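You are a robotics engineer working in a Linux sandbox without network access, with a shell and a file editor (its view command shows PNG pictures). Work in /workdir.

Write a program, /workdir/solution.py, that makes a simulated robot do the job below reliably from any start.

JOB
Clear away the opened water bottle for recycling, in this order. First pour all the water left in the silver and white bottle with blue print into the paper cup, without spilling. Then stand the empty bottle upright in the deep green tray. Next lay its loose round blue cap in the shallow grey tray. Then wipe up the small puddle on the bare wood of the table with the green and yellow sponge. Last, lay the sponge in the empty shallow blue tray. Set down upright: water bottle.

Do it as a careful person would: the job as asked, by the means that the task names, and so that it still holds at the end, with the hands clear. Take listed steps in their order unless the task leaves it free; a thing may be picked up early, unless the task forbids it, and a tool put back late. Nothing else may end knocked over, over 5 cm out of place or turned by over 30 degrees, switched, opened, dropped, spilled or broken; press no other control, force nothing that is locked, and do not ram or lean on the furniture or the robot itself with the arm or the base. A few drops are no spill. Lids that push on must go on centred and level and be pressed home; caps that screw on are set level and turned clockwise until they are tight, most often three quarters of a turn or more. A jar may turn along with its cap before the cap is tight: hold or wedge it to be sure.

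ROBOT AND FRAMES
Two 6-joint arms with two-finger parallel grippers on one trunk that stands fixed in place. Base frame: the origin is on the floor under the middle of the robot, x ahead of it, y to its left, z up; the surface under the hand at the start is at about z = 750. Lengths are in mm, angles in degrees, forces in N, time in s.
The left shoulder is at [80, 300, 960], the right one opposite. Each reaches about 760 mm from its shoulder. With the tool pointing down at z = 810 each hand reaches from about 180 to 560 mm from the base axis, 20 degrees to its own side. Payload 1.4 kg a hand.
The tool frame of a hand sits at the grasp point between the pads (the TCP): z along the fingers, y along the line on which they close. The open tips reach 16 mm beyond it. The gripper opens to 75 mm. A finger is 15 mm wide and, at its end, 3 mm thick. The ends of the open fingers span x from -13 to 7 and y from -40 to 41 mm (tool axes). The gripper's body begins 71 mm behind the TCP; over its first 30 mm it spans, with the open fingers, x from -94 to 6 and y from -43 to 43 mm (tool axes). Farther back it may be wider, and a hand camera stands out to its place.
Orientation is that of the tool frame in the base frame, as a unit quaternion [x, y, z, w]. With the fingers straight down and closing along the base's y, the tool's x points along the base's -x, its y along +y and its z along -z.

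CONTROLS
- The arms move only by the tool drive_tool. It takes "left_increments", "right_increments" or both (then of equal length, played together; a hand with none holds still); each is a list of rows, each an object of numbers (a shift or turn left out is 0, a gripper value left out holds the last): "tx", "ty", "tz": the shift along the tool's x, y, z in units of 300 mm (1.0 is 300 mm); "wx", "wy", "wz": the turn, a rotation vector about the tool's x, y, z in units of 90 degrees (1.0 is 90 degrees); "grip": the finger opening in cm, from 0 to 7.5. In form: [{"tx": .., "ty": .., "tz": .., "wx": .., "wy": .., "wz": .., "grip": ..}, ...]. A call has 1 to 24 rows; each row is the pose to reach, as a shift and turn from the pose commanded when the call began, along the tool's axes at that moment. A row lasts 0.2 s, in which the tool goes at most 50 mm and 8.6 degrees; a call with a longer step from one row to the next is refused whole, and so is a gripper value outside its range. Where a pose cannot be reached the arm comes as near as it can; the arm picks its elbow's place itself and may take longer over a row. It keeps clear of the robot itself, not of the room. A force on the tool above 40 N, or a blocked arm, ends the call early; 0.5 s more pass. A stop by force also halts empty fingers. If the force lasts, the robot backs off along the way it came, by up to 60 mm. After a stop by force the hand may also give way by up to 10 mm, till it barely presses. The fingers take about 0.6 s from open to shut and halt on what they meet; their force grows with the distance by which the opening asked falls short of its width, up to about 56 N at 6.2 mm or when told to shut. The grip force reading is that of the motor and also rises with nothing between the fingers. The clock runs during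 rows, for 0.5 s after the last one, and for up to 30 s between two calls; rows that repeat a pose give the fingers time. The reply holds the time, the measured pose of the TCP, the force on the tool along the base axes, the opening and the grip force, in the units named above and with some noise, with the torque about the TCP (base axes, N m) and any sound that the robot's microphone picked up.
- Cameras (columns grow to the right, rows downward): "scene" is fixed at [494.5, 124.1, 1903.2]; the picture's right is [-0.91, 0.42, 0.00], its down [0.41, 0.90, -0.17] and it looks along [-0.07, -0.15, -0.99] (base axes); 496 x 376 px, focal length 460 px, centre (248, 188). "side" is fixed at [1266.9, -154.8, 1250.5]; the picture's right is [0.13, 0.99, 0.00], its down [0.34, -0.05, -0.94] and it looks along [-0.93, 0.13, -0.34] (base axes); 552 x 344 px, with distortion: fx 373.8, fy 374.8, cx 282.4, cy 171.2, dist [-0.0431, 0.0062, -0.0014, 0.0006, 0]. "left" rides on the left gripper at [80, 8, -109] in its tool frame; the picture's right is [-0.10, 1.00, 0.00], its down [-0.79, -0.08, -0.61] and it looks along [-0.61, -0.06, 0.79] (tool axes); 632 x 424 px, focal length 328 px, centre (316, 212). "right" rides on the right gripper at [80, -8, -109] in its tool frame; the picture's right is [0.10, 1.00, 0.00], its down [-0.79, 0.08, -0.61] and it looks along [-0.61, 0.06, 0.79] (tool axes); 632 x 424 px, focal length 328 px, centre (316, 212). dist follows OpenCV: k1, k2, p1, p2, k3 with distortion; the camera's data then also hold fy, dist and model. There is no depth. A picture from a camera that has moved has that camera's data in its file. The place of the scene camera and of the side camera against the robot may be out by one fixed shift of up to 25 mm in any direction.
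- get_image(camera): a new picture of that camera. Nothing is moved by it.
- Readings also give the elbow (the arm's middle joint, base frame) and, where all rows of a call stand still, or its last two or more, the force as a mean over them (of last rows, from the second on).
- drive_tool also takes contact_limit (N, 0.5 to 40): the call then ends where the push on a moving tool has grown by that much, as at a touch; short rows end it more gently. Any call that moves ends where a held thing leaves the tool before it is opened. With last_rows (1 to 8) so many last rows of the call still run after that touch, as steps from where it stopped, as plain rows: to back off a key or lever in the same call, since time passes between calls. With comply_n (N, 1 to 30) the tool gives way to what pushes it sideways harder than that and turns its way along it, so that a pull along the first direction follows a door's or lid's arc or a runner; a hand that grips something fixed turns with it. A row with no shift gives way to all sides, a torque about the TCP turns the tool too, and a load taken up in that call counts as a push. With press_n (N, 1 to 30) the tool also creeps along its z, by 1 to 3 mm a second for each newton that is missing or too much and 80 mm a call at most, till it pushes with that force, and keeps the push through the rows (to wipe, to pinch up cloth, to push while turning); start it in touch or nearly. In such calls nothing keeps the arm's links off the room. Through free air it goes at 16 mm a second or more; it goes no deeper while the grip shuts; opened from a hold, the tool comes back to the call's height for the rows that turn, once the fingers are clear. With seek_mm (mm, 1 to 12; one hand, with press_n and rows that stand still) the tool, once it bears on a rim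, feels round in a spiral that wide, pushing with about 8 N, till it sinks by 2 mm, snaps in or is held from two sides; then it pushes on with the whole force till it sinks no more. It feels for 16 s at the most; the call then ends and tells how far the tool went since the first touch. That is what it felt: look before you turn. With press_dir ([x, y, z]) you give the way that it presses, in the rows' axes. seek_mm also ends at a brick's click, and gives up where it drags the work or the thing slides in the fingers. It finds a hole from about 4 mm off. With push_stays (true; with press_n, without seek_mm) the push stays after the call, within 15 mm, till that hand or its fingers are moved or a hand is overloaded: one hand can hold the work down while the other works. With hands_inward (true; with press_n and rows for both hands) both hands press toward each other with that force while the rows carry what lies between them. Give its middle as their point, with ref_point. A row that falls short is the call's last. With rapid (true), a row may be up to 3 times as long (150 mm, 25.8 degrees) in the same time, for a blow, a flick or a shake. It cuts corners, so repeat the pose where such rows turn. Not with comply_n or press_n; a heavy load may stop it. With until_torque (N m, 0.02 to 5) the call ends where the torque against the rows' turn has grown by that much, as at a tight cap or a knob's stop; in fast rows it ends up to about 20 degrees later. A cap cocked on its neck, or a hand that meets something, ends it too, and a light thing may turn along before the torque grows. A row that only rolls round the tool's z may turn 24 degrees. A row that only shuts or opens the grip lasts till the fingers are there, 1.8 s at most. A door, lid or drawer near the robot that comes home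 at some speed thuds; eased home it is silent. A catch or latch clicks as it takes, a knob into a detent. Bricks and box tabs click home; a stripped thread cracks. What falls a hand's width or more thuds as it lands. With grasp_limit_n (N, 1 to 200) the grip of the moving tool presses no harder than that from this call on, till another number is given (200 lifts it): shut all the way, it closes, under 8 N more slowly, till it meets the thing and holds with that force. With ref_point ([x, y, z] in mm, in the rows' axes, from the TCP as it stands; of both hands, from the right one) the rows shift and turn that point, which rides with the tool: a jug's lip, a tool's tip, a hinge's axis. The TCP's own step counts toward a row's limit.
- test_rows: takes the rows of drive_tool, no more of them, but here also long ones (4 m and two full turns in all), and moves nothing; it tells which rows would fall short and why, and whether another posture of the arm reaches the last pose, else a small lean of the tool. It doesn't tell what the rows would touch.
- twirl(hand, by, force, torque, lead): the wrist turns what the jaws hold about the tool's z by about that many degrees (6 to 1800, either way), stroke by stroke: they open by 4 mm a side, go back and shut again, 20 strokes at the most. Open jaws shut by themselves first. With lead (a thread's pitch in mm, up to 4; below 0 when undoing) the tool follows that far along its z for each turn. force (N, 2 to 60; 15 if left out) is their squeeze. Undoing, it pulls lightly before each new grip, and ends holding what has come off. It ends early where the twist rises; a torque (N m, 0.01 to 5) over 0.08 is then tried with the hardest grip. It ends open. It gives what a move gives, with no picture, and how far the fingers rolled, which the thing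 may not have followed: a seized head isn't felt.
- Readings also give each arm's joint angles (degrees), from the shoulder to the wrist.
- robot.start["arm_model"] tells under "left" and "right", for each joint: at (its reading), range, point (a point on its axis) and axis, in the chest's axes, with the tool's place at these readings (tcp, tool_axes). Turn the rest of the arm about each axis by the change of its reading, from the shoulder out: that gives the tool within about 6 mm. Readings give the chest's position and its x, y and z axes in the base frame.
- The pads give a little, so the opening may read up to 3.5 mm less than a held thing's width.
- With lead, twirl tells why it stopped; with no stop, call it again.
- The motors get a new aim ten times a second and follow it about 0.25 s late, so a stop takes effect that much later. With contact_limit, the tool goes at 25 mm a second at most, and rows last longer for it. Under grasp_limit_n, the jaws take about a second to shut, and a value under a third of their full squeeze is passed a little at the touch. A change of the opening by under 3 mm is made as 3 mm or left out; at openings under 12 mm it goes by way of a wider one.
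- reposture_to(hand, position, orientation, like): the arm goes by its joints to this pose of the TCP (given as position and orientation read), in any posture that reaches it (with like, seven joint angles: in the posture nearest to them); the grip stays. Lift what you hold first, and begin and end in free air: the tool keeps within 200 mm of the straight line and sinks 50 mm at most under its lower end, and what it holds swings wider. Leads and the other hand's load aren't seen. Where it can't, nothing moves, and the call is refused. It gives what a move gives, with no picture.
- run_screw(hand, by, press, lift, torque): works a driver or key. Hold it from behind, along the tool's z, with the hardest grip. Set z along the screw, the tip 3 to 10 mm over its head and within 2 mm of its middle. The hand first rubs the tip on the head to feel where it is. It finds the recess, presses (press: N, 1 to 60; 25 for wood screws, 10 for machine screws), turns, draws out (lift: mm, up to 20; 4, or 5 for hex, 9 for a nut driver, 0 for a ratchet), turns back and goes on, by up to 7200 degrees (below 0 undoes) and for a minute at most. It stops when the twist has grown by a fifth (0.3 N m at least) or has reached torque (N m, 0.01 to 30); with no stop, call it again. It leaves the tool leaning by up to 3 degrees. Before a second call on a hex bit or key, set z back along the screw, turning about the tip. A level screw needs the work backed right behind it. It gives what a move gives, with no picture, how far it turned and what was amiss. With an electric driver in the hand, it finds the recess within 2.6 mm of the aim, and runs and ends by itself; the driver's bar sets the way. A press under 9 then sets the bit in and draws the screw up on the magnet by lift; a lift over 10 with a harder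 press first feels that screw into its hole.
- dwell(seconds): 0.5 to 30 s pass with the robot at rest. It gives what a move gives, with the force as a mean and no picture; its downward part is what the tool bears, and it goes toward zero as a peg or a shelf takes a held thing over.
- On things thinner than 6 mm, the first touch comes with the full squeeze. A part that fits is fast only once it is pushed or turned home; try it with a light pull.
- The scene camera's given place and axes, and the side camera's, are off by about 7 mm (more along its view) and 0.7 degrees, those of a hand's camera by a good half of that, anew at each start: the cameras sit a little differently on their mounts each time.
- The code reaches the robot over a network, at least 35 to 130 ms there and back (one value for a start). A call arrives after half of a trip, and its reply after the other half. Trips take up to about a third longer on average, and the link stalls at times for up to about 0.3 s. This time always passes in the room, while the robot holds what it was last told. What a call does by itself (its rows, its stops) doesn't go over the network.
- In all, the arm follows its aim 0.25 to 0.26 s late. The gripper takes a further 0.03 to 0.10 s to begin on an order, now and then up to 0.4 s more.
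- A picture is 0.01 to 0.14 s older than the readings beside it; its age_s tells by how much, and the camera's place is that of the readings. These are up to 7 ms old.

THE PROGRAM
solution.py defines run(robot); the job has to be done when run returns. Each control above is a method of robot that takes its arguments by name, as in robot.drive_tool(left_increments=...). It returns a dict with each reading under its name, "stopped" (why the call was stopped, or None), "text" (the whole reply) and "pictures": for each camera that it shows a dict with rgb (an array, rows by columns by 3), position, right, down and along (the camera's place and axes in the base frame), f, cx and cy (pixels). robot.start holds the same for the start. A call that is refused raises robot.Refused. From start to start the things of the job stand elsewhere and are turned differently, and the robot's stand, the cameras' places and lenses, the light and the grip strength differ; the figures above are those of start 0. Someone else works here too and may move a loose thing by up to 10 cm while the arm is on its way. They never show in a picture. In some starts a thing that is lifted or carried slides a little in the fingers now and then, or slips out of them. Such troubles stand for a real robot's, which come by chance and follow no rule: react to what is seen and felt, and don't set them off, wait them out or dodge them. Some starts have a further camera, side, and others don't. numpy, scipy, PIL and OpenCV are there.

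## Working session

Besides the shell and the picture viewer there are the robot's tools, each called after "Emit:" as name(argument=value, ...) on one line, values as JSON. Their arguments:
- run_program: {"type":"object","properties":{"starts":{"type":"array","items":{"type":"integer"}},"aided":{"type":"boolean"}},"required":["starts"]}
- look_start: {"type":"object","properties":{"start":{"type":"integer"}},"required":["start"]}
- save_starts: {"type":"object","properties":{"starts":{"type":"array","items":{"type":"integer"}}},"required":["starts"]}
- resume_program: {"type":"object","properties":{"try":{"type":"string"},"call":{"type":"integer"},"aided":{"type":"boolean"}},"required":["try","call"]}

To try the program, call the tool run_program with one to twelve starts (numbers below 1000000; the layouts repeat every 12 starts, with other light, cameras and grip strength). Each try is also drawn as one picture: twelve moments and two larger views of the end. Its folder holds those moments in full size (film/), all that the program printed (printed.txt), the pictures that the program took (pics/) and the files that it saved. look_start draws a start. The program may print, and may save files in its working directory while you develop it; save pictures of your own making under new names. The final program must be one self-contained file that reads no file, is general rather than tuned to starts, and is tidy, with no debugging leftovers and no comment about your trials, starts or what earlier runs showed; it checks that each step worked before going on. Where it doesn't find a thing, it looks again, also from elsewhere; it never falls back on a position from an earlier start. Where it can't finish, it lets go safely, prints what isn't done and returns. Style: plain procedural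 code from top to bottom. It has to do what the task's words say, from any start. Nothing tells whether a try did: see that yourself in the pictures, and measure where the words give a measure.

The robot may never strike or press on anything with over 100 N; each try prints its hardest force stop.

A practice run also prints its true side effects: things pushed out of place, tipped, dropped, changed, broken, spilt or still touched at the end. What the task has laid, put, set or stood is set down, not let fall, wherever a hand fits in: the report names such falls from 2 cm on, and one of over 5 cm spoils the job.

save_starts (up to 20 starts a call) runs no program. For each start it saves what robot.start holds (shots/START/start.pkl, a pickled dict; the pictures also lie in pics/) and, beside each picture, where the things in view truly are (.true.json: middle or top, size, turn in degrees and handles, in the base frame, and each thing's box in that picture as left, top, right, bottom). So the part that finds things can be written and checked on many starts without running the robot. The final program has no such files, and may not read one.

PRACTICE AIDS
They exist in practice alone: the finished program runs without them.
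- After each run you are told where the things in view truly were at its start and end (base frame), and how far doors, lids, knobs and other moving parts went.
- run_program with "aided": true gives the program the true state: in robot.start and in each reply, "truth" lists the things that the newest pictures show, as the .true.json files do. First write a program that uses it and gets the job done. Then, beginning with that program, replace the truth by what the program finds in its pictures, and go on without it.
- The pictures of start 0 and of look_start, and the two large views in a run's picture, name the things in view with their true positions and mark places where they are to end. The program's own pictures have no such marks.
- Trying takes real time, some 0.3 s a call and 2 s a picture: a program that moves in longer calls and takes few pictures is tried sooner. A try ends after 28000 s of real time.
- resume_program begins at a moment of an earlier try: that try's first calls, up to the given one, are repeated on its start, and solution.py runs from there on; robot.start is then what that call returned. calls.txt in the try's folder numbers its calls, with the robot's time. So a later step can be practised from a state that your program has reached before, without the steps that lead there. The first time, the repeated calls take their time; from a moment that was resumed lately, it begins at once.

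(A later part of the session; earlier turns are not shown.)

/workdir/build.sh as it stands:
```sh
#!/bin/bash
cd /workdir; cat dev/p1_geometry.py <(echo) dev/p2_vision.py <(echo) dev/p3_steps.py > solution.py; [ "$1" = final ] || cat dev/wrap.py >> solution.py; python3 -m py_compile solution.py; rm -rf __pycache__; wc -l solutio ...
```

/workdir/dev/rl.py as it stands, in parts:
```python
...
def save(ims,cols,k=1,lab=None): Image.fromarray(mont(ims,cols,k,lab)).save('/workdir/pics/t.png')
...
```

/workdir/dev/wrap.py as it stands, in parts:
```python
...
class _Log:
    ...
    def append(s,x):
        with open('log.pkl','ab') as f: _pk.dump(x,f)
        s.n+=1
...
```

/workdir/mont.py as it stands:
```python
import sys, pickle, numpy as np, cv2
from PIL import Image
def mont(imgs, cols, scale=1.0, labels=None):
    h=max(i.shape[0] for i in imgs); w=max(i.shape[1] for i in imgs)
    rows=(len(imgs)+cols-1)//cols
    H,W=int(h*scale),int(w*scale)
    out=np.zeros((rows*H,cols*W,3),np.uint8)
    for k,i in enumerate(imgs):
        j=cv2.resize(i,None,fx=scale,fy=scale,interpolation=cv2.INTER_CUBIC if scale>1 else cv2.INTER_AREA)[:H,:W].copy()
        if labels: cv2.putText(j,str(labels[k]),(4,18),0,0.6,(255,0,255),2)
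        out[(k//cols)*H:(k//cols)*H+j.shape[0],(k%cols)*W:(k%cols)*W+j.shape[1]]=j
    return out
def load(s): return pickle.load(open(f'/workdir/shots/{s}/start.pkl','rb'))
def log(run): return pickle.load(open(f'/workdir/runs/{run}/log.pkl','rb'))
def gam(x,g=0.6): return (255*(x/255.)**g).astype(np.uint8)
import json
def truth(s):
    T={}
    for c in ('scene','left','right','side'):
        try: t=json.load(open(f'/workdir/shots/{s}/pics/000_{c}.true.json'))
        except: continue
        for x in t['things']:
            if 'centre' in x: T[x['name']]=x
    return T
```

View /workdir/runs/015_start402/film.png

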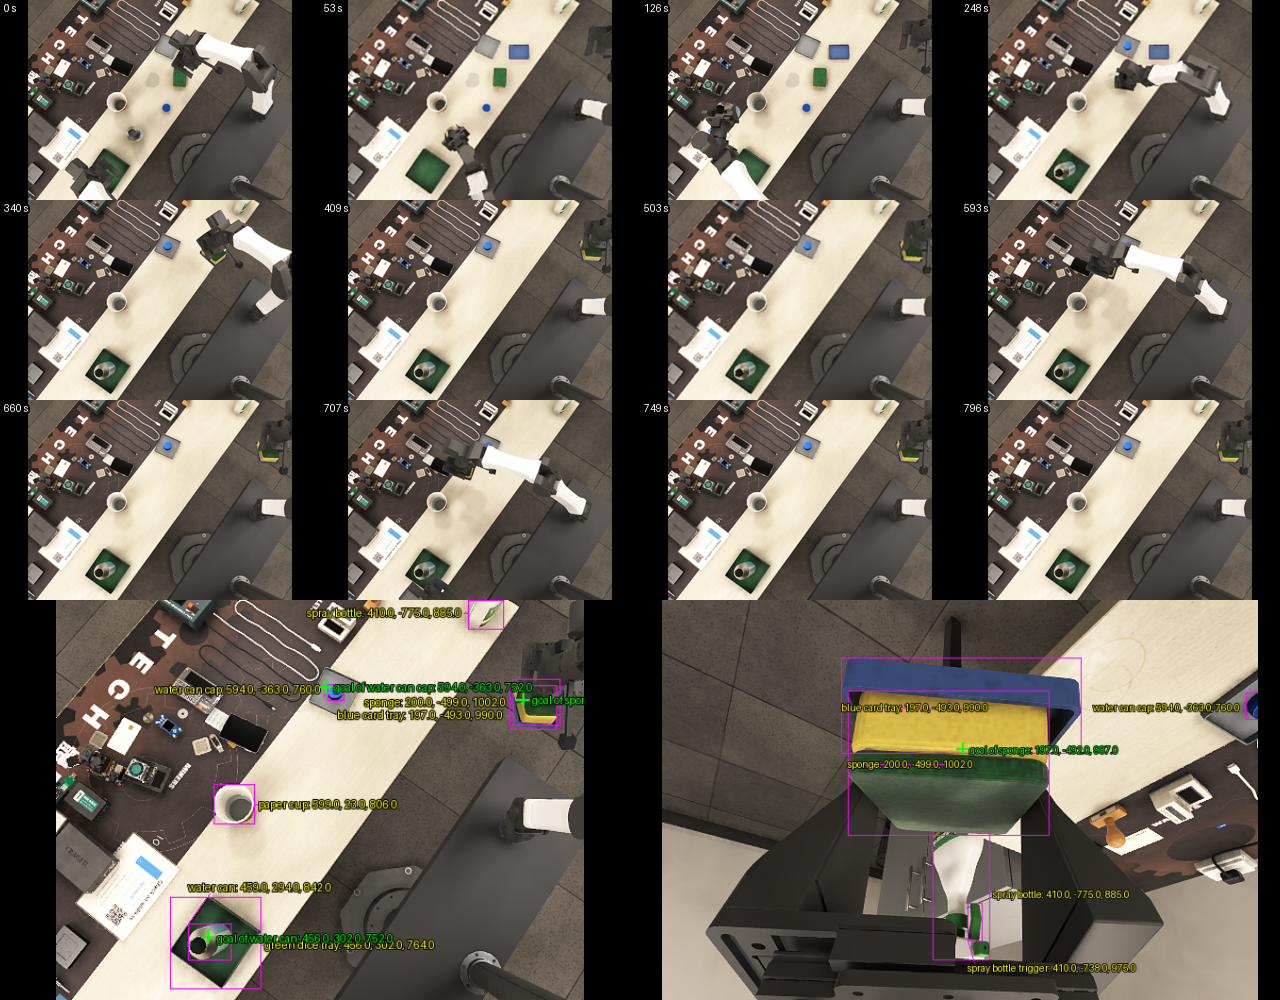

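```bash
cd /workdir && cat dev/wrap.py; cat dev/rl.py; ls runs/015_start402 runs/015_start402/pics | head -30; ls runs/015_start402/pics | wc -l; sed -n 215,300p runs/015_start402/calls.txt | cut -c1-200
```

```text
# ---- development logging
import pickle as _pk, time as _tm, traceback as _tb
class _Log:
    n=0
    def append(s,x):
        with open('log.pkl','ab') as f: _pk.dump(x,f)
        s.n+=1
    def __len__(s): return s.n
_RESUME=None; _SEAT=False
_LOG=_Log(); _T={}; _N=[0]; _OUT=[]; _EXTRA=False
np.set_printoptions(linewidth=220,suppress=True,precision=1)
def _p(*a):
    with open('dev.txt','a') as f: f.write(' '.join(str(x) for x in a)+'\n')
_print=print
def print(*a): _p('***',*a); _print('call',_N[0],*[str(x)[:140] for x in a])
def _who():
    return '/'.join(f.name for f in _tb.extract_stack() if f.name in _SHOW)
_SHOW='bear_down release confirm check_water clear_hands prepare pour stand_bottle lay_cap wipe lay_sponge fetch find search home_in set_down check_in wipe_over see_water creep travel withdraw park stays check_load put_aside'.split()
class _Robot:
    def __init__(s,r): s.r=r; s.start=r.start; s.Refused=r.Refused
    def __getattr__(s,k):
        def f(**a):
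            _N[0]+=1; r=getattr(s.r,k)(**a)
            if r.get('truth'): _T.update({t['name']:{**t,'n':_N[0]} for t in r['truth'] if 'centre' in t})
            if k=='drive_tool':
                h='left' if 'left_increments' in a else 'right'
                x=[l for l in r['text'].split('\n') if any(w in l for w in ('sound','hear','slid','slip'))]
                if r['stopped'] or x: _p('   !',_N[0],h,(r['stopped'] or '')[:170],*x)
            return r
        return f
_snap,_study,_drive,_grip,_run,_wet=snap,study,drive,grip,run,wet_points
def snap(camera,tag=''):
    s=_snap(camera); pic=dict(s[1]); pic['rgb']=cv2.imencode('.png',pic['rgb'])[1]
    _LOG.append({'n':_N[0],'who':_who()+tag,'camera':camera,'pic':pic,'readings':{k:v for k,v in S['readings'].items() if k not in('pictures','text','truth')},'truth':dict(_T),
      'S':_pk.loads(_pk.dumps({k:v for k,v in S.items() if k not in('robot','readings')}))})
    return s
def study(view,wanted=(),everywhere=False):
    old=dict(S['places']); c=view['camera']; sh=S['shift'].get(c,0)*1
    f=_study(view,wanted,everywhere)
    mv=[f'MOVED {n}{(S["places"][n]-old[n])}' for n in old if n in S['places'] and apart(old[n],S['places'][n])>12]
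    _p('  look',len(_LOG)-1,_who(),c,'+'.join(wanted) if len(wanted)<4 else 'all','->',','.join(n[:5] for n in f),'MISS' if set(wanted)-set(f) else '',*(('d',S['shift'][c]-sh,'tilt',S['tilt'][c]) if c!='scene' else ()),*mv)
    return f
def wet_points(view,centre):
    r=_wet(view,centre); _p('  wet',view['camera'],len(r[0]),round(float(r[2][np.linalg.norm(r[1]-centre,axis=2)<45].mean()),2),*((r[0].mean(axis=0),np.ptp(r[0],axis=0)) if len(r[0]) else ())); return r
def drive(hand,path,*o):
    try: _drive(hand,path,*o)
    finally:
        p,R=pose(hand); r=S['readings']; _p(' go',_N[0],_who(),hand,len(path),'t',r['time_s'],'at',p,'err',p-path[-1][0],round(np.linalg.norm(turn_between(R,path[-1][1])),1),'F',r[hand+'_wrist_force'],'w',opening(hand),r[hand+'_finger_force'])
        if _EXTRA and S['held'][hand] and len(path)>4 and 'wipe_over' in _who():
            snap(hand,'+x'); _p('  xpic',len(_LOG)-1)
        if _SEAT and _who().startswith(('lay_sponge/creep','lay_sponge/release')): snap(hand,'+x'); _p('   T',*[(n[:6],_T[n]['centre']) for n in ('sponge','blue card tray') if n in _T])
        if _EXTRA and _who()=='pour' and len(path)>4: snap('right','+x')
def grip(hand,width,force=200):
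    _grip(hand,width,force); _p(' grip',_N[0],hand,width,'->',opening(hand),S['readings'][hand+'_finger_force'])
_tint=cup_tint
def cup_tint():
    r=_tint(); _p('  tint',r); return r
_follow=follow_load; _res=resemblance; _A=[0]
def resemblance(v,level,p,t,sl):
    r=_res(v,level,p,t,sl); _A[0]=max(_A[0],r.max()) if level==2 else 0; return r
def follow_load(hand):
    r=_follow(hand); H0=S['marks'][hand][2]; H=S['hold'][hand]; _p('  load',len(_LOG)-1,_who(),S['held'][hand],r,round(float(_A[0]),2),H[0]-H0[0],turn_between(H0[1],H[1])); return r
def run(robot):
    try:
        if _RESUME:
            import base64; S.update({'faint':set(),'marks':{},'taken':{},**_pk.loads(base64.b64decode(_RESUME[0])),'robot':_Robot(robot),'readings':robot.start}); exec(_RESUME[1],globals())
        else: _run(_Robot(robot))
    except Exception: _p(_tb.format_exc()); _print(_tb.format_exc()[-600:])
    finally:
        try: snap('scene')
        except Exception: pass
"""replay of logged looks"""
import pickle,sys,glob,gt
from mont import mont,gam,Image
exec(''.join(open(f'/workdir/dev/{f}.py').read() for f in ('p1_geometry','p2_vision','p3_steps')))
np.set_printoptions(linewidth=220,suppress=True,precision=1)
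TN={'bottle':'water can','cup':'paper cup','cap':'water can cap','sponge':'sponge','green tray':'green dice tray','grey tray':'grey plate tray','blue tray':'blue card tray'}
def tplace(T,n):
    t=T[TN[n]]; return np.array([*t['centre'][:2],0 if not symmetry(n) else gt.syaw(t) if n=='sponge' else t['yaw']+90 if n=='blue tray' else t['yaw']])
def load(start):
    f=open(sorted(glob.glob(f'/workdir/runs/{start}/log.pkl' if '_' in str(start) else f'/workdir/runs/*_start{start}/log.pkl'))[-1],'rb'); L=[]
    while f.peek(1): x=pickle.load(f); L+=x if isinstance(x,list) else [x]
    return L
def shot(l):
    S.clear(); S['faint']=set(); S.update(pickle.loads(pickle.dumps(l['S']))); S['readings']=l['readings']; pic=dict(l['pic']); pic['rgb']=cv2.imdecode(pic['rgb'],1)
    S['doubt']={k:(v if np.ndim(v) else np.array([7*v,v*(.5 if v==1 else 1)])) for k,v in S['doubt'].items()}
    return l['camera'],pic,l['readings']
def dots(im,px,k=1,col=(255,0,255)):
    for u in (px+.5)*k-.5: cv2.circle(im,(int(u[0]*16),int(u[1]*16)),10,col,-1,cv2.LINE_AA,4)
def overlay(view,rgb,names,k=1):
    im=cv2.resize(rgb,None,fx=k,fy=k,interpolation=cv2.INTER_CUBIC) if k!=1 else rgb.copy()
    for n in names:
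        F=frame_of(n,S['places'][n]) if 'frame_of' in globals() else frame_at(S['places'][n]); rows,sh=outline(view,n,F)
        if len(rows): dots(im,project(view,carry(F,rows[:,:3])),k)
    return im
def save(ims,cols,k=1,lab=None): Image.fromarray(mont(ims,cols,k,lab)).save('/workdir/pics/t.png')
if __name__=='__main__':
    ims=[];lab=[]
    for a in sys.argv[3:]:
        s,ii=a.split(':'); L=load(s)
        for i in ii.split(','): l=L[int(i)]; ims.append(gam(shot(l)[1]['rgb'],.85)); lab.append(f'{s}:{i} '+l['who'][-28:])
    save(ims,int(sys.argv[1]),float(sys.argv[2]),lab)
runs/015_start402:
calls.txt
film
film.png
pics
printed.txt
solution.py

runs/015_start402/pics:
000_left.json
000_left.png
000_right.json
000_right.png
000_scene.json
000_scene.png
000_side.json
000_side.png
002_left.json
002_left.png
003_right.json
003_right.png
006_left.json
006_left.png
009_left.json
009_left.png
012_right.json
012_right.png
015_right.json
015_right.png
016_scene.json
302
215 254.3 s drive_tool
216 255.2 s drive_tool
217 256.0 s drive_tool
218 256.8 s drive_tool
219 258.4 s drive_tool
220 262.0 s drive_tool
221 264.0 s drive_tool
222 265.6 s drive_tool
223 266.5 s drive_tool
224 267.3 s drive_tool
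225 268.1 s drive_tool
226 268.9 s drive_tool
227 269.7 s drive_tool
228 270.5 s drive_tool
229 272.1 s drive_tool
230 275.8 s drive_tool
231 277.8 s drive_tool
232 279.4 s drive_tool
233 280.2 s drive_tool
234 281.1 s drive_tool
235 281.9 s drive_tool
236 282.7 s drive_tool
237 283.5 s drive_tool
238 284.3 s drive_tool
239 285.9 s drive_tool
240 289.6 s drive_tool
241 291.6 s drive_tool
242 291.7 s get_image
243 294.8 s drive_tool
244 294.9 s get_image
245 295.1 s get_image
246 295.4 s get_image
247 296.3 s get_image
248 298.7 s drive_tool
249 298.8 s get_image
250 302.3 s drive_tool
251 302.4 s get_image
252 303.2 s get_image
253 304.3 s drive_tool
254 305.1 s drive_tool
255 305.9 s drive_tool
256 306.9 s drive_tool
257 306.9 s get_image
258 307.9 s drive_tool
259 308.1 s get_image
260 308.3 s get_image
261 309.9 s drive_tool
262 310.7 s drive_tool
263 311.6 s drive_tool
264 312.4 s drive_tool
265 313.2 s drive_tool
266 314.0 s drive_tool
267 314.8 s drive_tool
268 315.6 s drive_tool
269 316.4 s drive_tool
270 317.3 s drive_tool
271 318.1 s drive_tool
272 318.9 s drive_tool
273 319.7 s drive_tool
274 325.5 s drive_tool
275 326.4 s drive_tool
276 327.2 s drive_tool
277 328.0 s drive_tool
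278 328.8 s drive_tool
279 330.8 s drive_tool
280 331.8 s drive_tool
281 331.9 s get_image
282 333.1 s get_image
283 334.5 s get_image
284 337.4 s drive_tool
285 337.6 s get_image
286 339.6 s get_image
287 344.5 s drive_tool
288 344.7 s get_image
289 349.8 s drive_tool
290 349.9 s get_image
291 356.8 s drive_tool
292 356.9 s get_image
293 363.8 s drive_tool
294 363.9 s get_image
295 370.1 s drive_tool
296 372.9 s drive_tool
297 373.0 s get_image
298 381.9 s drive_tool
299 382.0 s get_image
300 389.5 s drive_tool
```

```bash
cd /workdir && cat > dev/pp.py <<'E'
import sys,glob,numpy as np
from mont import mont,gam,Image
# pp.py cols scale run:n,n
ims=[];lab=[]
for a in sys.argv[3:]:
    s,ii=a.split(':')
    for i in ii.split(','):
        for f in sorted(glob.glob(f'/workdir/runs/{s}/pics/{int(i):03d}_*.png')):
            ims.append(gam(np.array(Image.open(f).convert('RGB')),.85)); lab.append(s[-3:]+' '+f.split('/')[-1])
Image.fromarray(mont(ims,int(sys.argv[1]),float(sys.argv[2]),lab)).save('/workdir/pics/t.png')
E
ls runs/015_start402/pics | grep png | awk -F_ '$1>=240 && $1<=290' | tr '\n' ' '; cat runs/015_start402/pics/260_*.json; rm -f pics/t.png; ./py dev/pp.py 2 1 015_start402:251,257,260,281,282,285
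```

```text
270_right.png 273_right.png 274_scene.png 275_right.png 276_scene.png 278_right.png 280_right.png 281_right.png 286_right.png 288_right.png 289_right.png cat: 'runs/015_start402/pics/260_*.json': No such file or directory
```

View /workdir/pics/t.png

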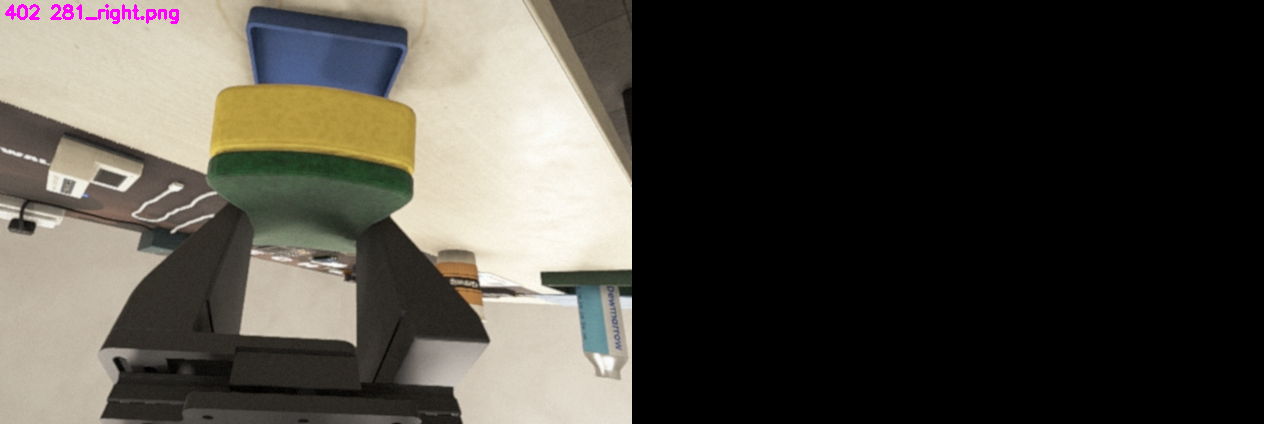

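```bash
cd /workdir && ls runs/015_start402/pics | grep png | awk -F_ '$1>=280 && $1<=330' | tr '\n' ' '; rm -f pics/t.png; ./py dev/pp.py 2 1 015_start402:$(ls runs/015_start402/pics | grep png | awk -F_ '$1>=288 && $1<=330 {print $1+0}' | head -6 | paste -sd,); cat runs/015_start402/pics/289_right.json
```

```text
280_right.png 281_right.png 286_right.png 288_right.png 289_right.png 312_right.png 313_scene.png 314_scene.png 316_right.png 317_scene.png 319_scene.png 321_left.png 323_left.png 326_left.png 329_right.png {"position": [320.6, -526.2, 860.8], "right": [-0.6117, 0.7878, -0.0721], "down": [0.2233, 0.2593, 0.9396], "along": [0.7589, 0.5587, -0.3346], "f": 328.3, "cx": 316.0, "cy": 212.0, "age_s": 0.031}
```

View /workdir/pics/t.png

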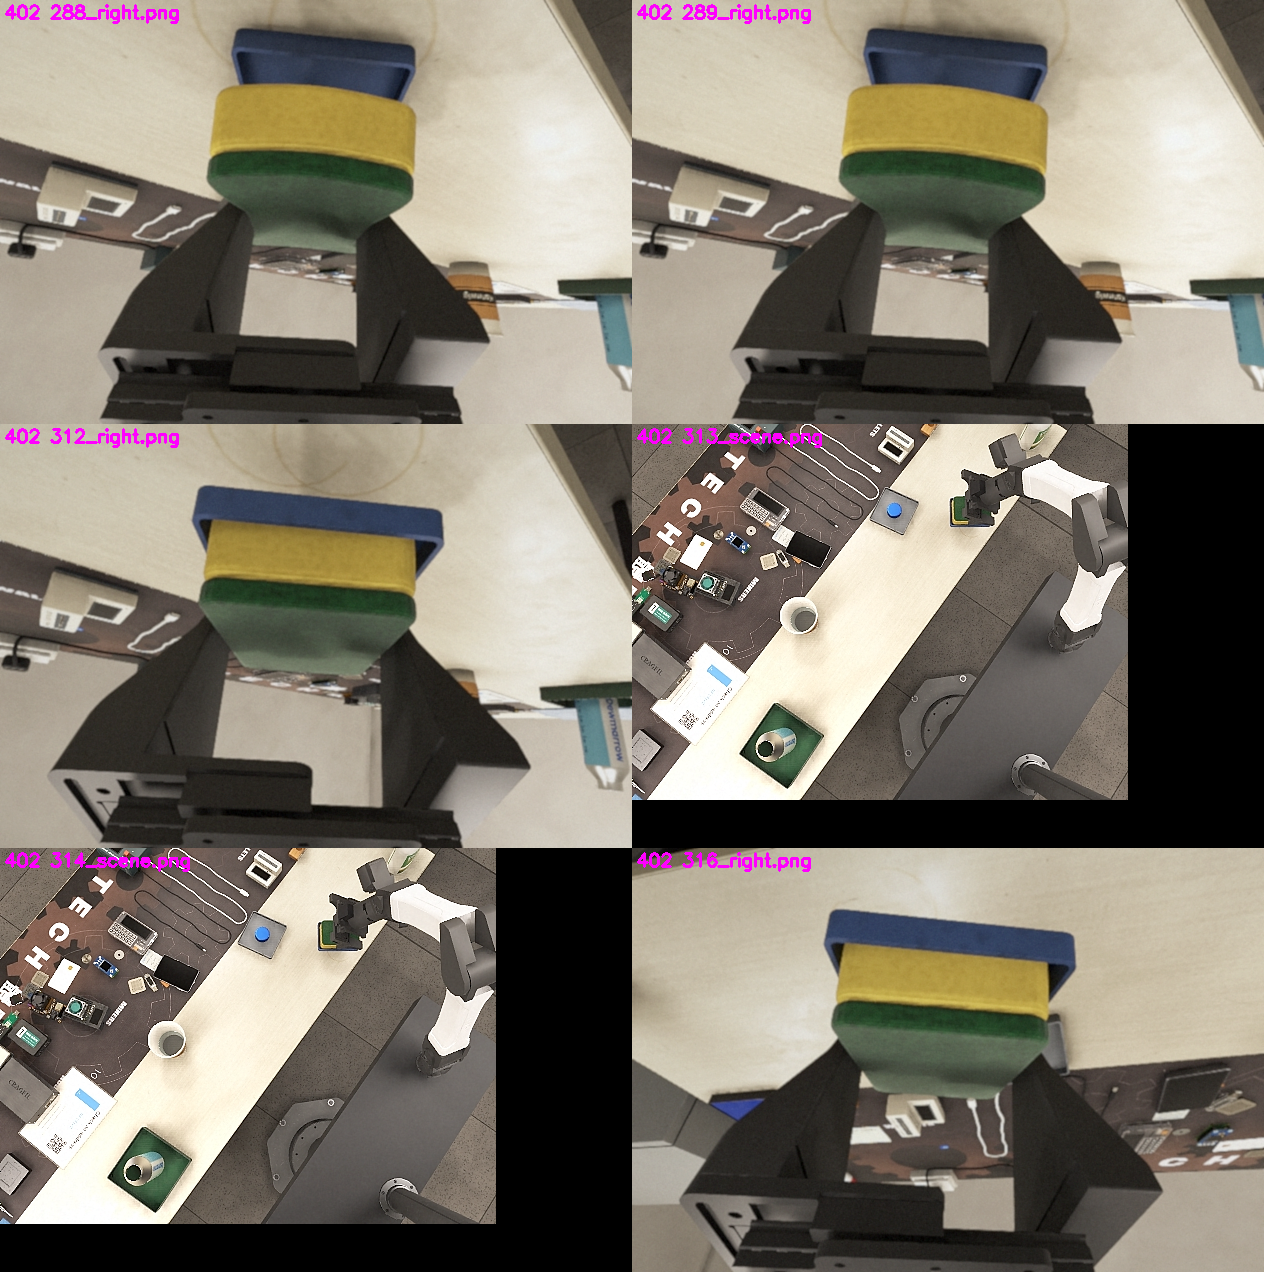

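View /workdir/runs/015_start404/film.png

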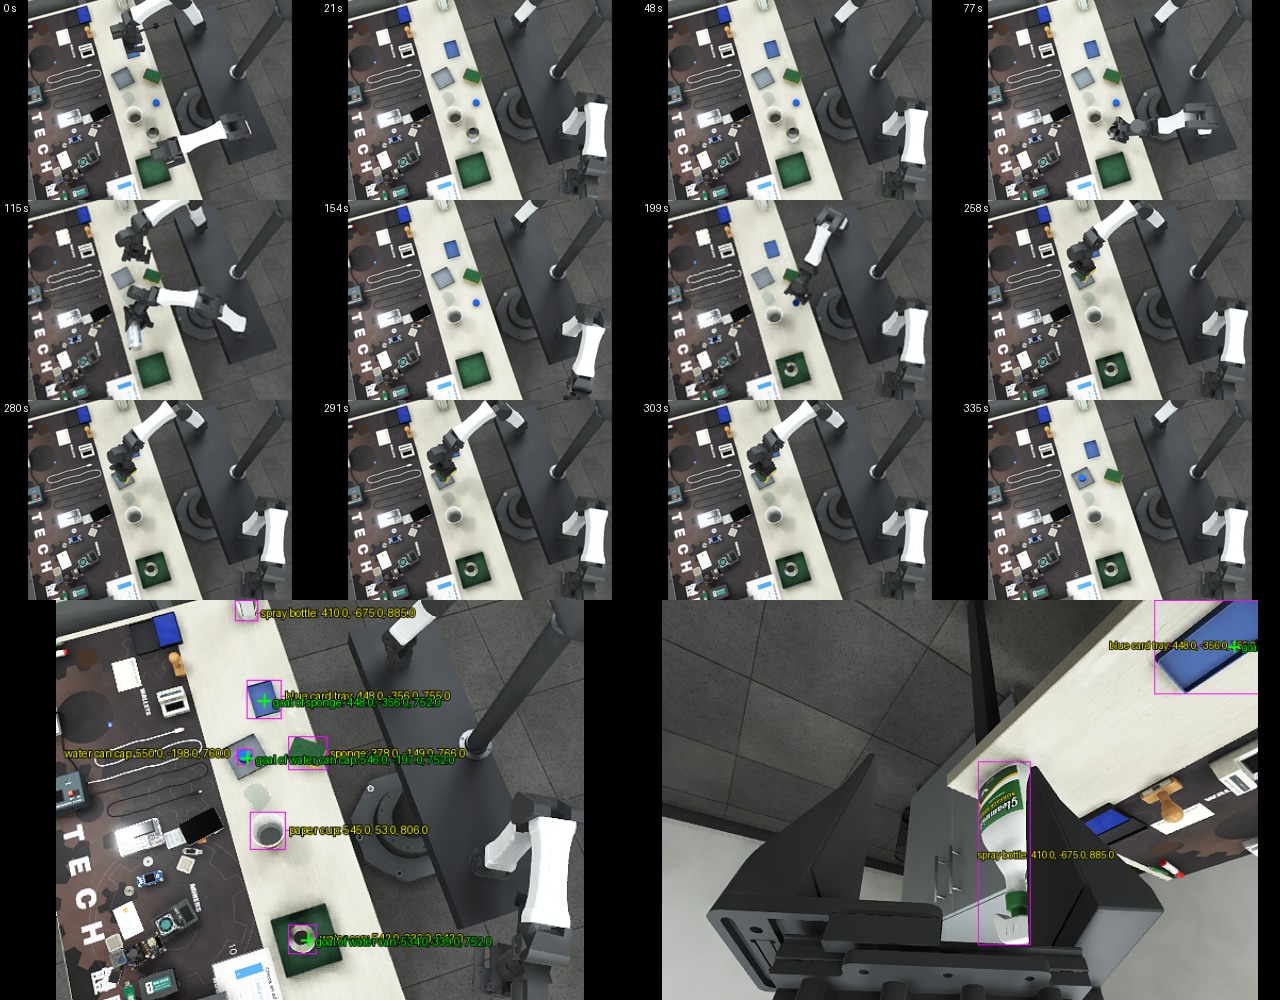

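```bash
cd /workdir && for d in runs/01[0-4]*; do [ -f $d/dev.txt ] && echo -n "$(basename $d): " && grep -B1 -A0 'lay_sponge/release' $d/dev.txt | grep ' grip' | head -1; done | awk '{print $1,$7,$8}' | paste -sd' ' | fold -w 200; ls runs/015_start404/pics | grep png | awk -F_ '$1>=150' | tr '\n' ' '
```

```text
010_start100: -> 74.9 010_start103: 74.9 0.0 010_start104: 74.8 0.1 010_start109: 75.0 0.0 010_start111: 74.8 0.0 011_start120: -> 74.8 011_start122: 74.9 0.0 011_start123: 74.9 0.0 011_start124: 74.7
 0.0 011_start125: 74.9 0.0 011_start126: 75.0 0.0 011_start127: 74.5 0.0 011_start128: 74.9 0.0 011_start129: 74.8 0.1 011_start130: 75.0 0.1 012_start200: 74.9 0.0 012_start201: 75.0 0.0 012_start20
2: 75.1 0.1 012_start203: 75.0 0.1 012_start204: 74.5 0.1 012_start205: 74.9 0.1 012_start206: 74.6 0.1 012_start207: 75.0 0.1 012_start208: 74.5 0.2 012_start209: 74.9 0.0 012_start210: 74.7 0.1 012_
start211: -> 75.0 014_start300: 74.5 0.0 014_start301: 75.0 0.1 014_start302: 74.5 0.1 014_start303: 75.0 0.1 014_start304: 74.8 0.0 014_start305: 74.6 0.0 014_start306: 74.9 0.1 014_start307: 74.8 0.
0 014_start308: 75.0 0.1 014_start309: 74.9 0.0 014_start310: 74.9 0.0 014_start311: 74.5 0.0
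161_left.png 163_scene.png 165_right.png 167_right.png 174_right.png 182_scene.png 184_right.png 186_right.png 190_right.png 207_right.png 208_scene.png 210_right.png 212_right.png 217_right.png 219_right.png 229_right.png 231_right.png 232_scene.png 234_right.png 235_scene.png 237_right.png 238_scene.png 239_right.png 240_scene.png 242_right.png 243_scene.png 245_right.png 246_scene.png 247_right.png 248_scene.png 250_right.png 251_scene.png 253_right.png 254_scene.png 255_right.png 256_scene.png 258_right.png 259_scene.png 261_right.png 262_scene.png 263_right.png 264_scene.png 266_right.png 267_scene.png 269_right.png 270_scene.png 
```

```bash
cd /workdir && rm -f pics/t.png; ./py dev/pp.py 2 1 015_start404:16,232,234,235,237,238; ls runs/015_start404/pics | head -50 | grep png | tr '\n' ' '; cat runs/015_start404/pics/234_right.json runs/015_start404/pics/237_right.json
```

```text
000_left.png 000_right.png 000_scene.png 000_side.png 002_left.png 003_right.png 006_left.png 009_left.png 012_right.png 015_right.png 016_scene.png 017_scene.png 018_scene.png 019_scene.png 021_left.png 024_left.png 026_left.png 030_right.png 033_right.png 034_scene.png 035_scene.png 037_scene.png 039_left.png 040_scene.png 042_left.png {"position": [420.5, -232.6, 985.9], "right": [-0.6038, 0.7935, -0.0759], "down": [0.2845, 0.3036, 0.9094], "along": [0.7446, 0.5275, -0.4091], "f": 328.3, "cx": 316.0, "cy": 212.0, "age_s": 0.016}{"position": [266.1, 18.0, 982.5], "right": [-0.6151, 0.7862, -0.0589], "down": [0.2903, 0.2952, 0.9103], "along": [0.7331, 0.5428, -0.4098], "f": 328.3, "cx": 316.0, "cy": 212.0, "age_s": 0.04}
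```

View /workdir/pics/t.png

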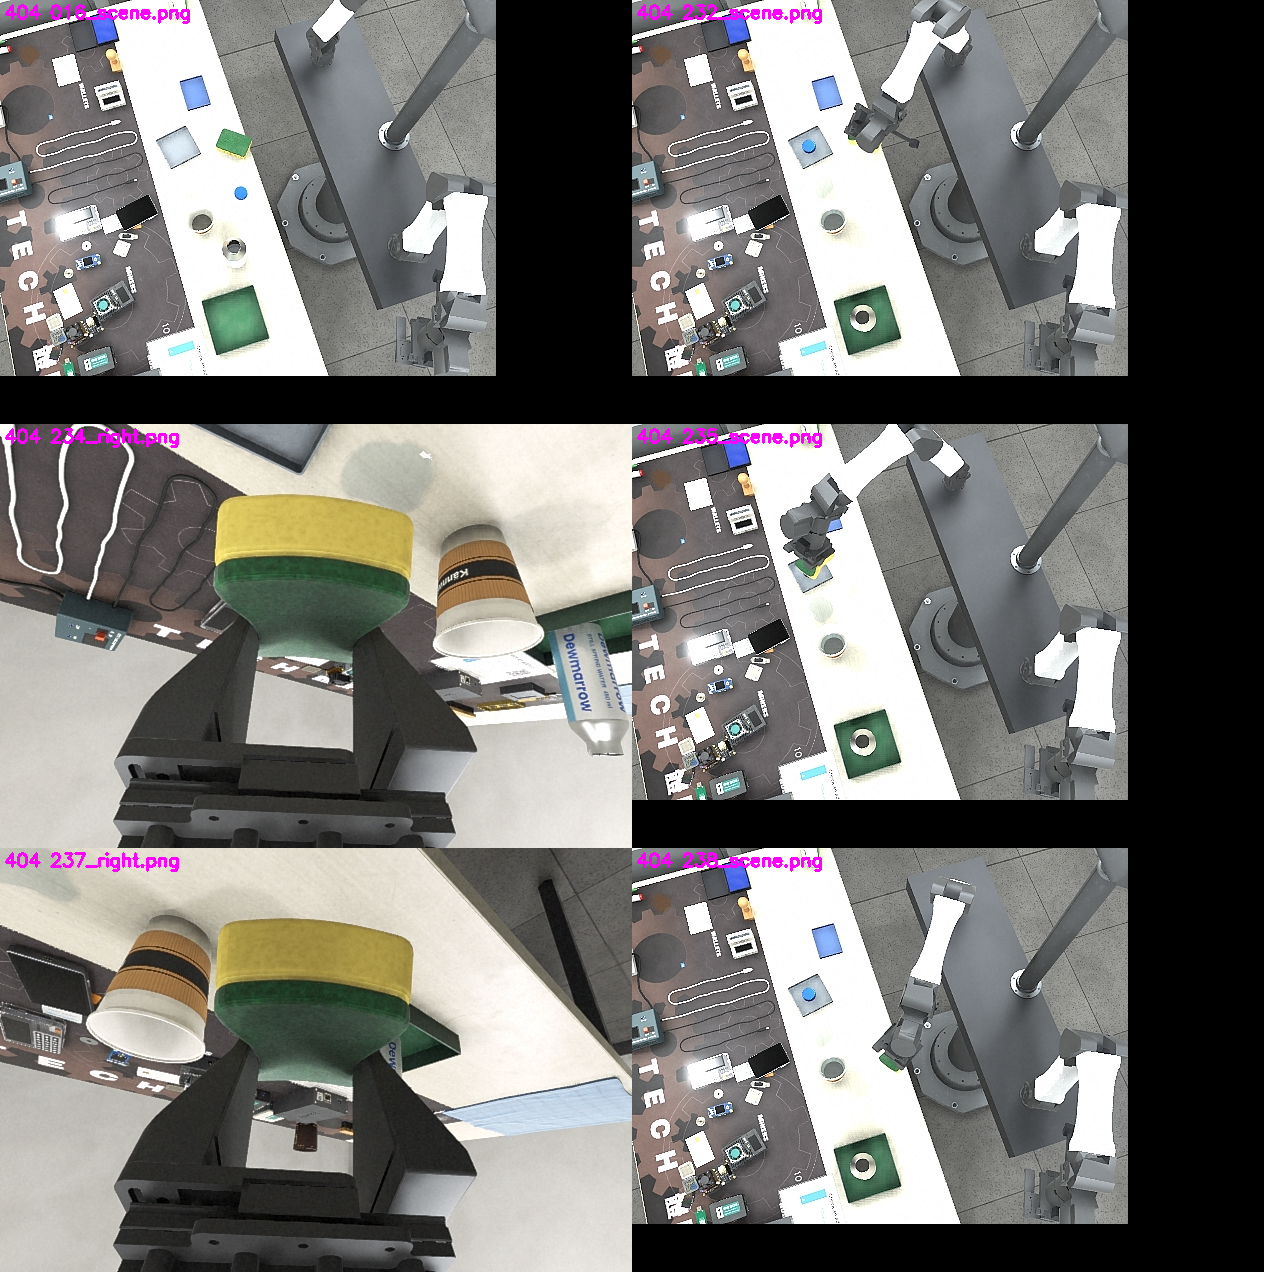

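```bash
cd /workdir && ./build.sh
```

```text
1471 solution.py
```

Emit:
run_program(starts=[402,404,405,410], aided=true)

```text
start 402: the program ran to its end; ended at 377 s after 286 calls; force stops 0; side effects: none; picture: runs/016_start402/film.png
truly, at the start (base frame, mm): water can middle [449.0, 90.0, 840.0], turned 64.0 degrees; paper cup middle [599.0, 23.0, 806.0], turned -50.0 degrees; green dice tray top [456.0, 302.0, 752.0], turned -177.0 degrees; water can cap middle [410.0, -100.0, 758.0], turned -90.0 degrees; grey plate tray top [594.0, -363.0, 752.0], turned 100.0 degrees; sponge middle [445.0, -260.0, 766.0]; blue card tray top [446.0, -433.0, 752.0], turned -144.0 degrees; green dice tray middle [456.0, 302.0, 764.0], turned 93.0 degrees; blue card tray middle [446.0, -433.0, 755.0], turned 127.0 degrees; grey plate tray middle [594.0, -363.0, 756.0], turned 10.0 degrees; laminated guide board middle [707.0, 330.0, 752.0], turned 180.0 degrees; round power plug middle [710.0, -235.0, 755.0], turned 90.0 degrees; white charging plug middle [711.0, -435.0, 754.0], turned 90.0 degrees; black touchscreen wallet middle [716.0, -137.0, 756.0], turned -169.0 degrees; chip card reader middle [700.0, -516.0, 771.0], turned -180.0 degrees; orange opening pick middle [727.0, -104.0, 751.0], turned 176.0 degrees
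truly, at the end (base frame, mm): water can middle [458.0, 293.0, 842.0], turned 104.0 degrees; paper cup middle [599.0, 23.0, 806.0], turned -50.0 degrees; green dice tray top [456.0, 302.0, 752.0], turned -177.0 degrees; water can cap middle [596.0, -363.0, 760.0], turned -130.0 degrees; grey plate tray top [594.0, -363.0, 752.0], turned 100.0 degrees; sponge middle [447.0, -430.0, 768.0]; blue card tray top [446.0, -433.0, 752.0], turned -144.0 degrees; spray bottle trigger middle [410.0, -738.0, 975.0], turned to -0.0 degrees (shut 0.0, open 20.0); blue card tray middle [446.0, -433.0, 755.0], turned 126.0 degrees; spray bottle middle [410.0, -775.0, 885.0], turned -90.0 degrees; green dice tray middle [456.0, 302.0, 764.0], turned 93.0 degrees
truly, parts that move: spray bottle trigger turns from 0 (shut) to 20 (open) degrees: -0 at the start, -0 to -0 on the way, -0 at the end; touchscreen wallet side button slides from 0 (shut) to 0 (open) mm: -0 at the start, -0 to -0 on the way, -0 at the end; cased miner fan turns from 0 (shut) to 360 (open) degrees: 0 at the start, 0 to 0 on the way, 0 at the end; centre punch tip slides from 0 (shut) to 12 (open) mm: -0 at the start, -0 to -0 on the way, -0 at the end
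call 285 All done.

start 404: the program ran to its end; ended at 389 s after 265 calls; force stops 0; side effects: sponge was laid on the spill, not wiped over it; picture: runs/016_start404/film.png
truly, at the start (base frame, mm): water can middle [482.0, 174.0, 840.0], turned 135.0 degrees; paper cup middle [545.0, 53.0, 806.0], turned 20.0 degrees; green dice tray top [534.0, 339.0, 752.0], turned -91.0 degrees; water can cap middle [410.0, 0.0, 758.0], turned -90.0 degrees; grey plate tray top [546.0, -197.0, 752.0], turned 11.0 degrees; sponge middle [384.0, -151.0, 766.0]; blue card tray top [448.0, -356.0, 752.0], turned -91.0 degrees; blue card tray middle [448.0, -356.0, 755.0], turned 179.0 degrees; green dice tray middle [534.0, 339.0, 764.0], turned 179.0 degrees; grey plate tray middle [546.0, -197.0, 756.0], turned -79.0 degrees; white charging plug middle [711.0, -335.0, 754.0], turned 90.0 degrees; chip card reader middle [700.0, -416.0, 771.0], turned -180.0 degrees; rubber stamp middle [660.0, -530.0, 790.0], turned -90.0 degrees; laminated guide board middle [707.0, 430.0, 752.0], turned 180.0 degrees; round power plug middle [710.0, -135.0, 755.0], turned 90.0 degrees; spray bottle middle [410.0, -675.0, 885.0], turned -90.0 degrees
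truly, at the end (base frame, mm): water can middle [542.0, 337.0, 842.0], turned 158.0 degrees; paper cup middle [545.0, 53.0, 806.0], turned 20.0 degrees; green dice tray top [534.0, 339.0, 752.0], turned -91.0 degrees; water can cap middle [545.0, -196.0, 760.0], turned -110.0 degrees; grey plate tray top [546.0, -197.0, 752.0], turned 11.0 degrees; sponge middle [379.0, -152.0, 766.0]; blue card tray top [448.0, -356.0, 752.0], turned -91.0 degrees; spray bottle middle [410.0, -675.0, 885.0], turned -90.0 degrees; blue card tray middle [448.0, -356.0, 755.0], turned 179.0 degrees
truly, parts that move: spray bottle trigger turns from 0 (shut) to 20 (open) degrees: -0 at the start, -0 to -0 on the way, -0 at the end; cased miner fan turns from 0 (shut) to 360 (open) degrees: 0 at the start, 0 to 0 on the way, 0 at the end
call 210 wipe: the place of the puddle is hidden
call 218 wipe: the place of the puddle is hidden
call 226 wipe: the place of the puddle is hidden
call 234 wipe: the place of the puddle is hidden
call 242 wipe: the place of the puddle is hidden
call 264 Not done: wipe, lay_sponge, confirm

start 405: the program ran to its end; ended at 408 s after 297 calls; force stops 0; side effects: none; picture: runs/016_start405/film.png
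truly, at the start (base frame, mm): water can middle [530.0, 165.0, 840.0], turned 99.0 degrees; paper cup middle [489.0, 0.0, 806.0], turned -21.0 degrees; green dice tray top [465.0, 326.0, 752.0], turned 26.0 degrees; water can cap middle [360.0, -50.0, 758.0], turned -90.0 degrees; grey plate tray top [542.0, -282.0, 752.0], turned -91.0 degrees; sponge middle [382.0, -209.0, 766.0]; blue card tray top [400.0, -425.0, 752.0], turned 105.0 degrees; green dice tray middle [465.0, 326.0, 764.0], turned -64.0 degrees; blue card tray middle [400.0, -425.0, 755.0], turned 15.0 degrees; grey plate tray middle [542.0, -282.0, 756.0], turned 179.0 degrees; laminated guide board middle [657.0, 380.0, 752.0], turned 180.0 degrees; white charging plug middle [661.0, -385.0, 754.0], turned 90.0 degrees; round power plug middle [660.0, -185.0, 755.0], turned 90.0 degrees; chip card reader middle [650.0, -466.0, 771.0], turned -180.0 degrees; black touchscreen wallet middle [666.0, -87.0, 756.0], turned -169.0 degrees; rubber stamp middle [610.0, -580.0, 790.0], turned -90.0 degrees
truly, at the end (base frame, mm): water can middle [463.0, 309.0, 842.0], turned 120.0 degrees; paper cup middle [489.0, 0.0, 806.0], turned -21.0 degrees; water can cap middle [544.0, -284.0, 760.0], turned -129.0 degrees; grey plate tray top [542.0, -282.0, 752.0], turned -91.0 degrees; sponge middle [402.0, -430.0, 768.0]; blue card tray top [402.0, -432.0, 752.0], turned 105.0 degrees; spray bottle trigger middle [360.0, -688.0, 975.0], turned to -0.0 degrees (shut 0.0, open 20.0); spray bottle middle [360.0, -725.0, 885.0], turned -90.0 degrees; blue card tray middle [402.0, -432.0, 755.0], turned 15.0 degrees; green dice tray middle [465.0, 326.0, 764.0], turned -64.0 degrees
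truly, parts that move: spray bottle trigger turns from 0 (shut) to 20 (open) degrees: -0 at the start, -0 to -0 on the way, -0 at the end; touchscreen wallet side button slides from 0 (shut) to 0 (open) mm: -0 at the start, -0 to -0 on the way, -0 at the end; cased miner fan turns from 0 (shut) to 360 (open) degrees: 0 at the start, 0 to 0 on the way, 0 at the end
call 296 All done.

start 410: the program ran to its end; ended at 874 s after 639 calls; force stops 0; side effects: none; picture: runs/016_start410/film.png
truly, at the start (base frame, mm): water can middle [547.0, 147.0, 840.0], turned 50.0 degrees; paper cup middle [507.0, -10.0, 806.0], turned 90.0 degrees; green dice tray top [447.0, 283.0, 752.0], turned 178.0 degrees; water can cap middle [360.0, -50.0, 758.0], turned -90.0 degrees; grey plate tray top [540.0, -250.0, 752.0], turned 0.0 degrees; sponge middle [374.0, -151.0, 766.0]; blue card tray top [379.0, -327.0, 752.0], turned -88.0 degrees; blue card tray middle [379.0, -327.0, 755.0], turned -178.0 degrees; green dice tray middle [447.0, 283.0, 764.0], turned 88.0 degrees; grey plate tray middle [540.0, -250.0, 756.0], turned -90.0 degrees; laminated guide board middle [657.0, 380.0, 752.0], turned 180.0 degrees; white charging plug middle [661.0, -385.0, 754.0], turned 90.0 degrees; round power plug middle [660.0, -185.0, 755.0], turned 90.0 degrees; chip card reader middle [650.0, -466.0, 771.0], turned -180.0 degrees; touchscreen wallet side button middle [631.0, -57.0, 757.0], slid to -0.0 (shut 0.0, open 0.0); rubber stamp middle [610.0, -580.0, 790.0], turned -90.0 degrees
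truly, at the end (base frame, mm): water can middle [448.0, 278.0, 842.0], turned 34.0 degrees; paper cup middle [508.0, -9.0, 806.0], turned 93.0 degrees; water can cap middle [541.0, -249.0, 760.0], turned -109.0 degrees; grey plate tray top [540.0, -250.0, 752.0], turned 0.0 degrees; sponge middle [380.0, -332.0, 768.0]; blue card tray top [379.0, -331.0, 752.0], turned -88.0 degrees; spray bottle trigger middle [360.0, -688.0, 975.0], turned to -0.0 degrees (shut 0.0, open 20.0); spray bottle middle [360.0, -725.0, 885.0], turned -90.0 degrees; blue card tray middle [379.0, -331.0, 755.0], turned -178.0 degrees; green dice tray middle [447.0, 283.0, 764.0], turned 88.0 degrees
truly, parts that move: touchscreen wallet side button slides from 0 (shut) to 0 (open) mm: -0 at the start, -0 to -0 on the way, -0 at the end; spray bottle trigger turns from 0 (shut) to 20 (open) degrees: -0 at the start, -0 to -0 on the way, -0 at the end; cased miner fan turns from 0 (shut) to 360 (open) degrees: 0 at the start, 0 to 0 on the way, 0 at the end
call 307 wipe: some water is left
call 401 wipe: some water is left
call 495 wipe: some water is left
call 638 All done.
```

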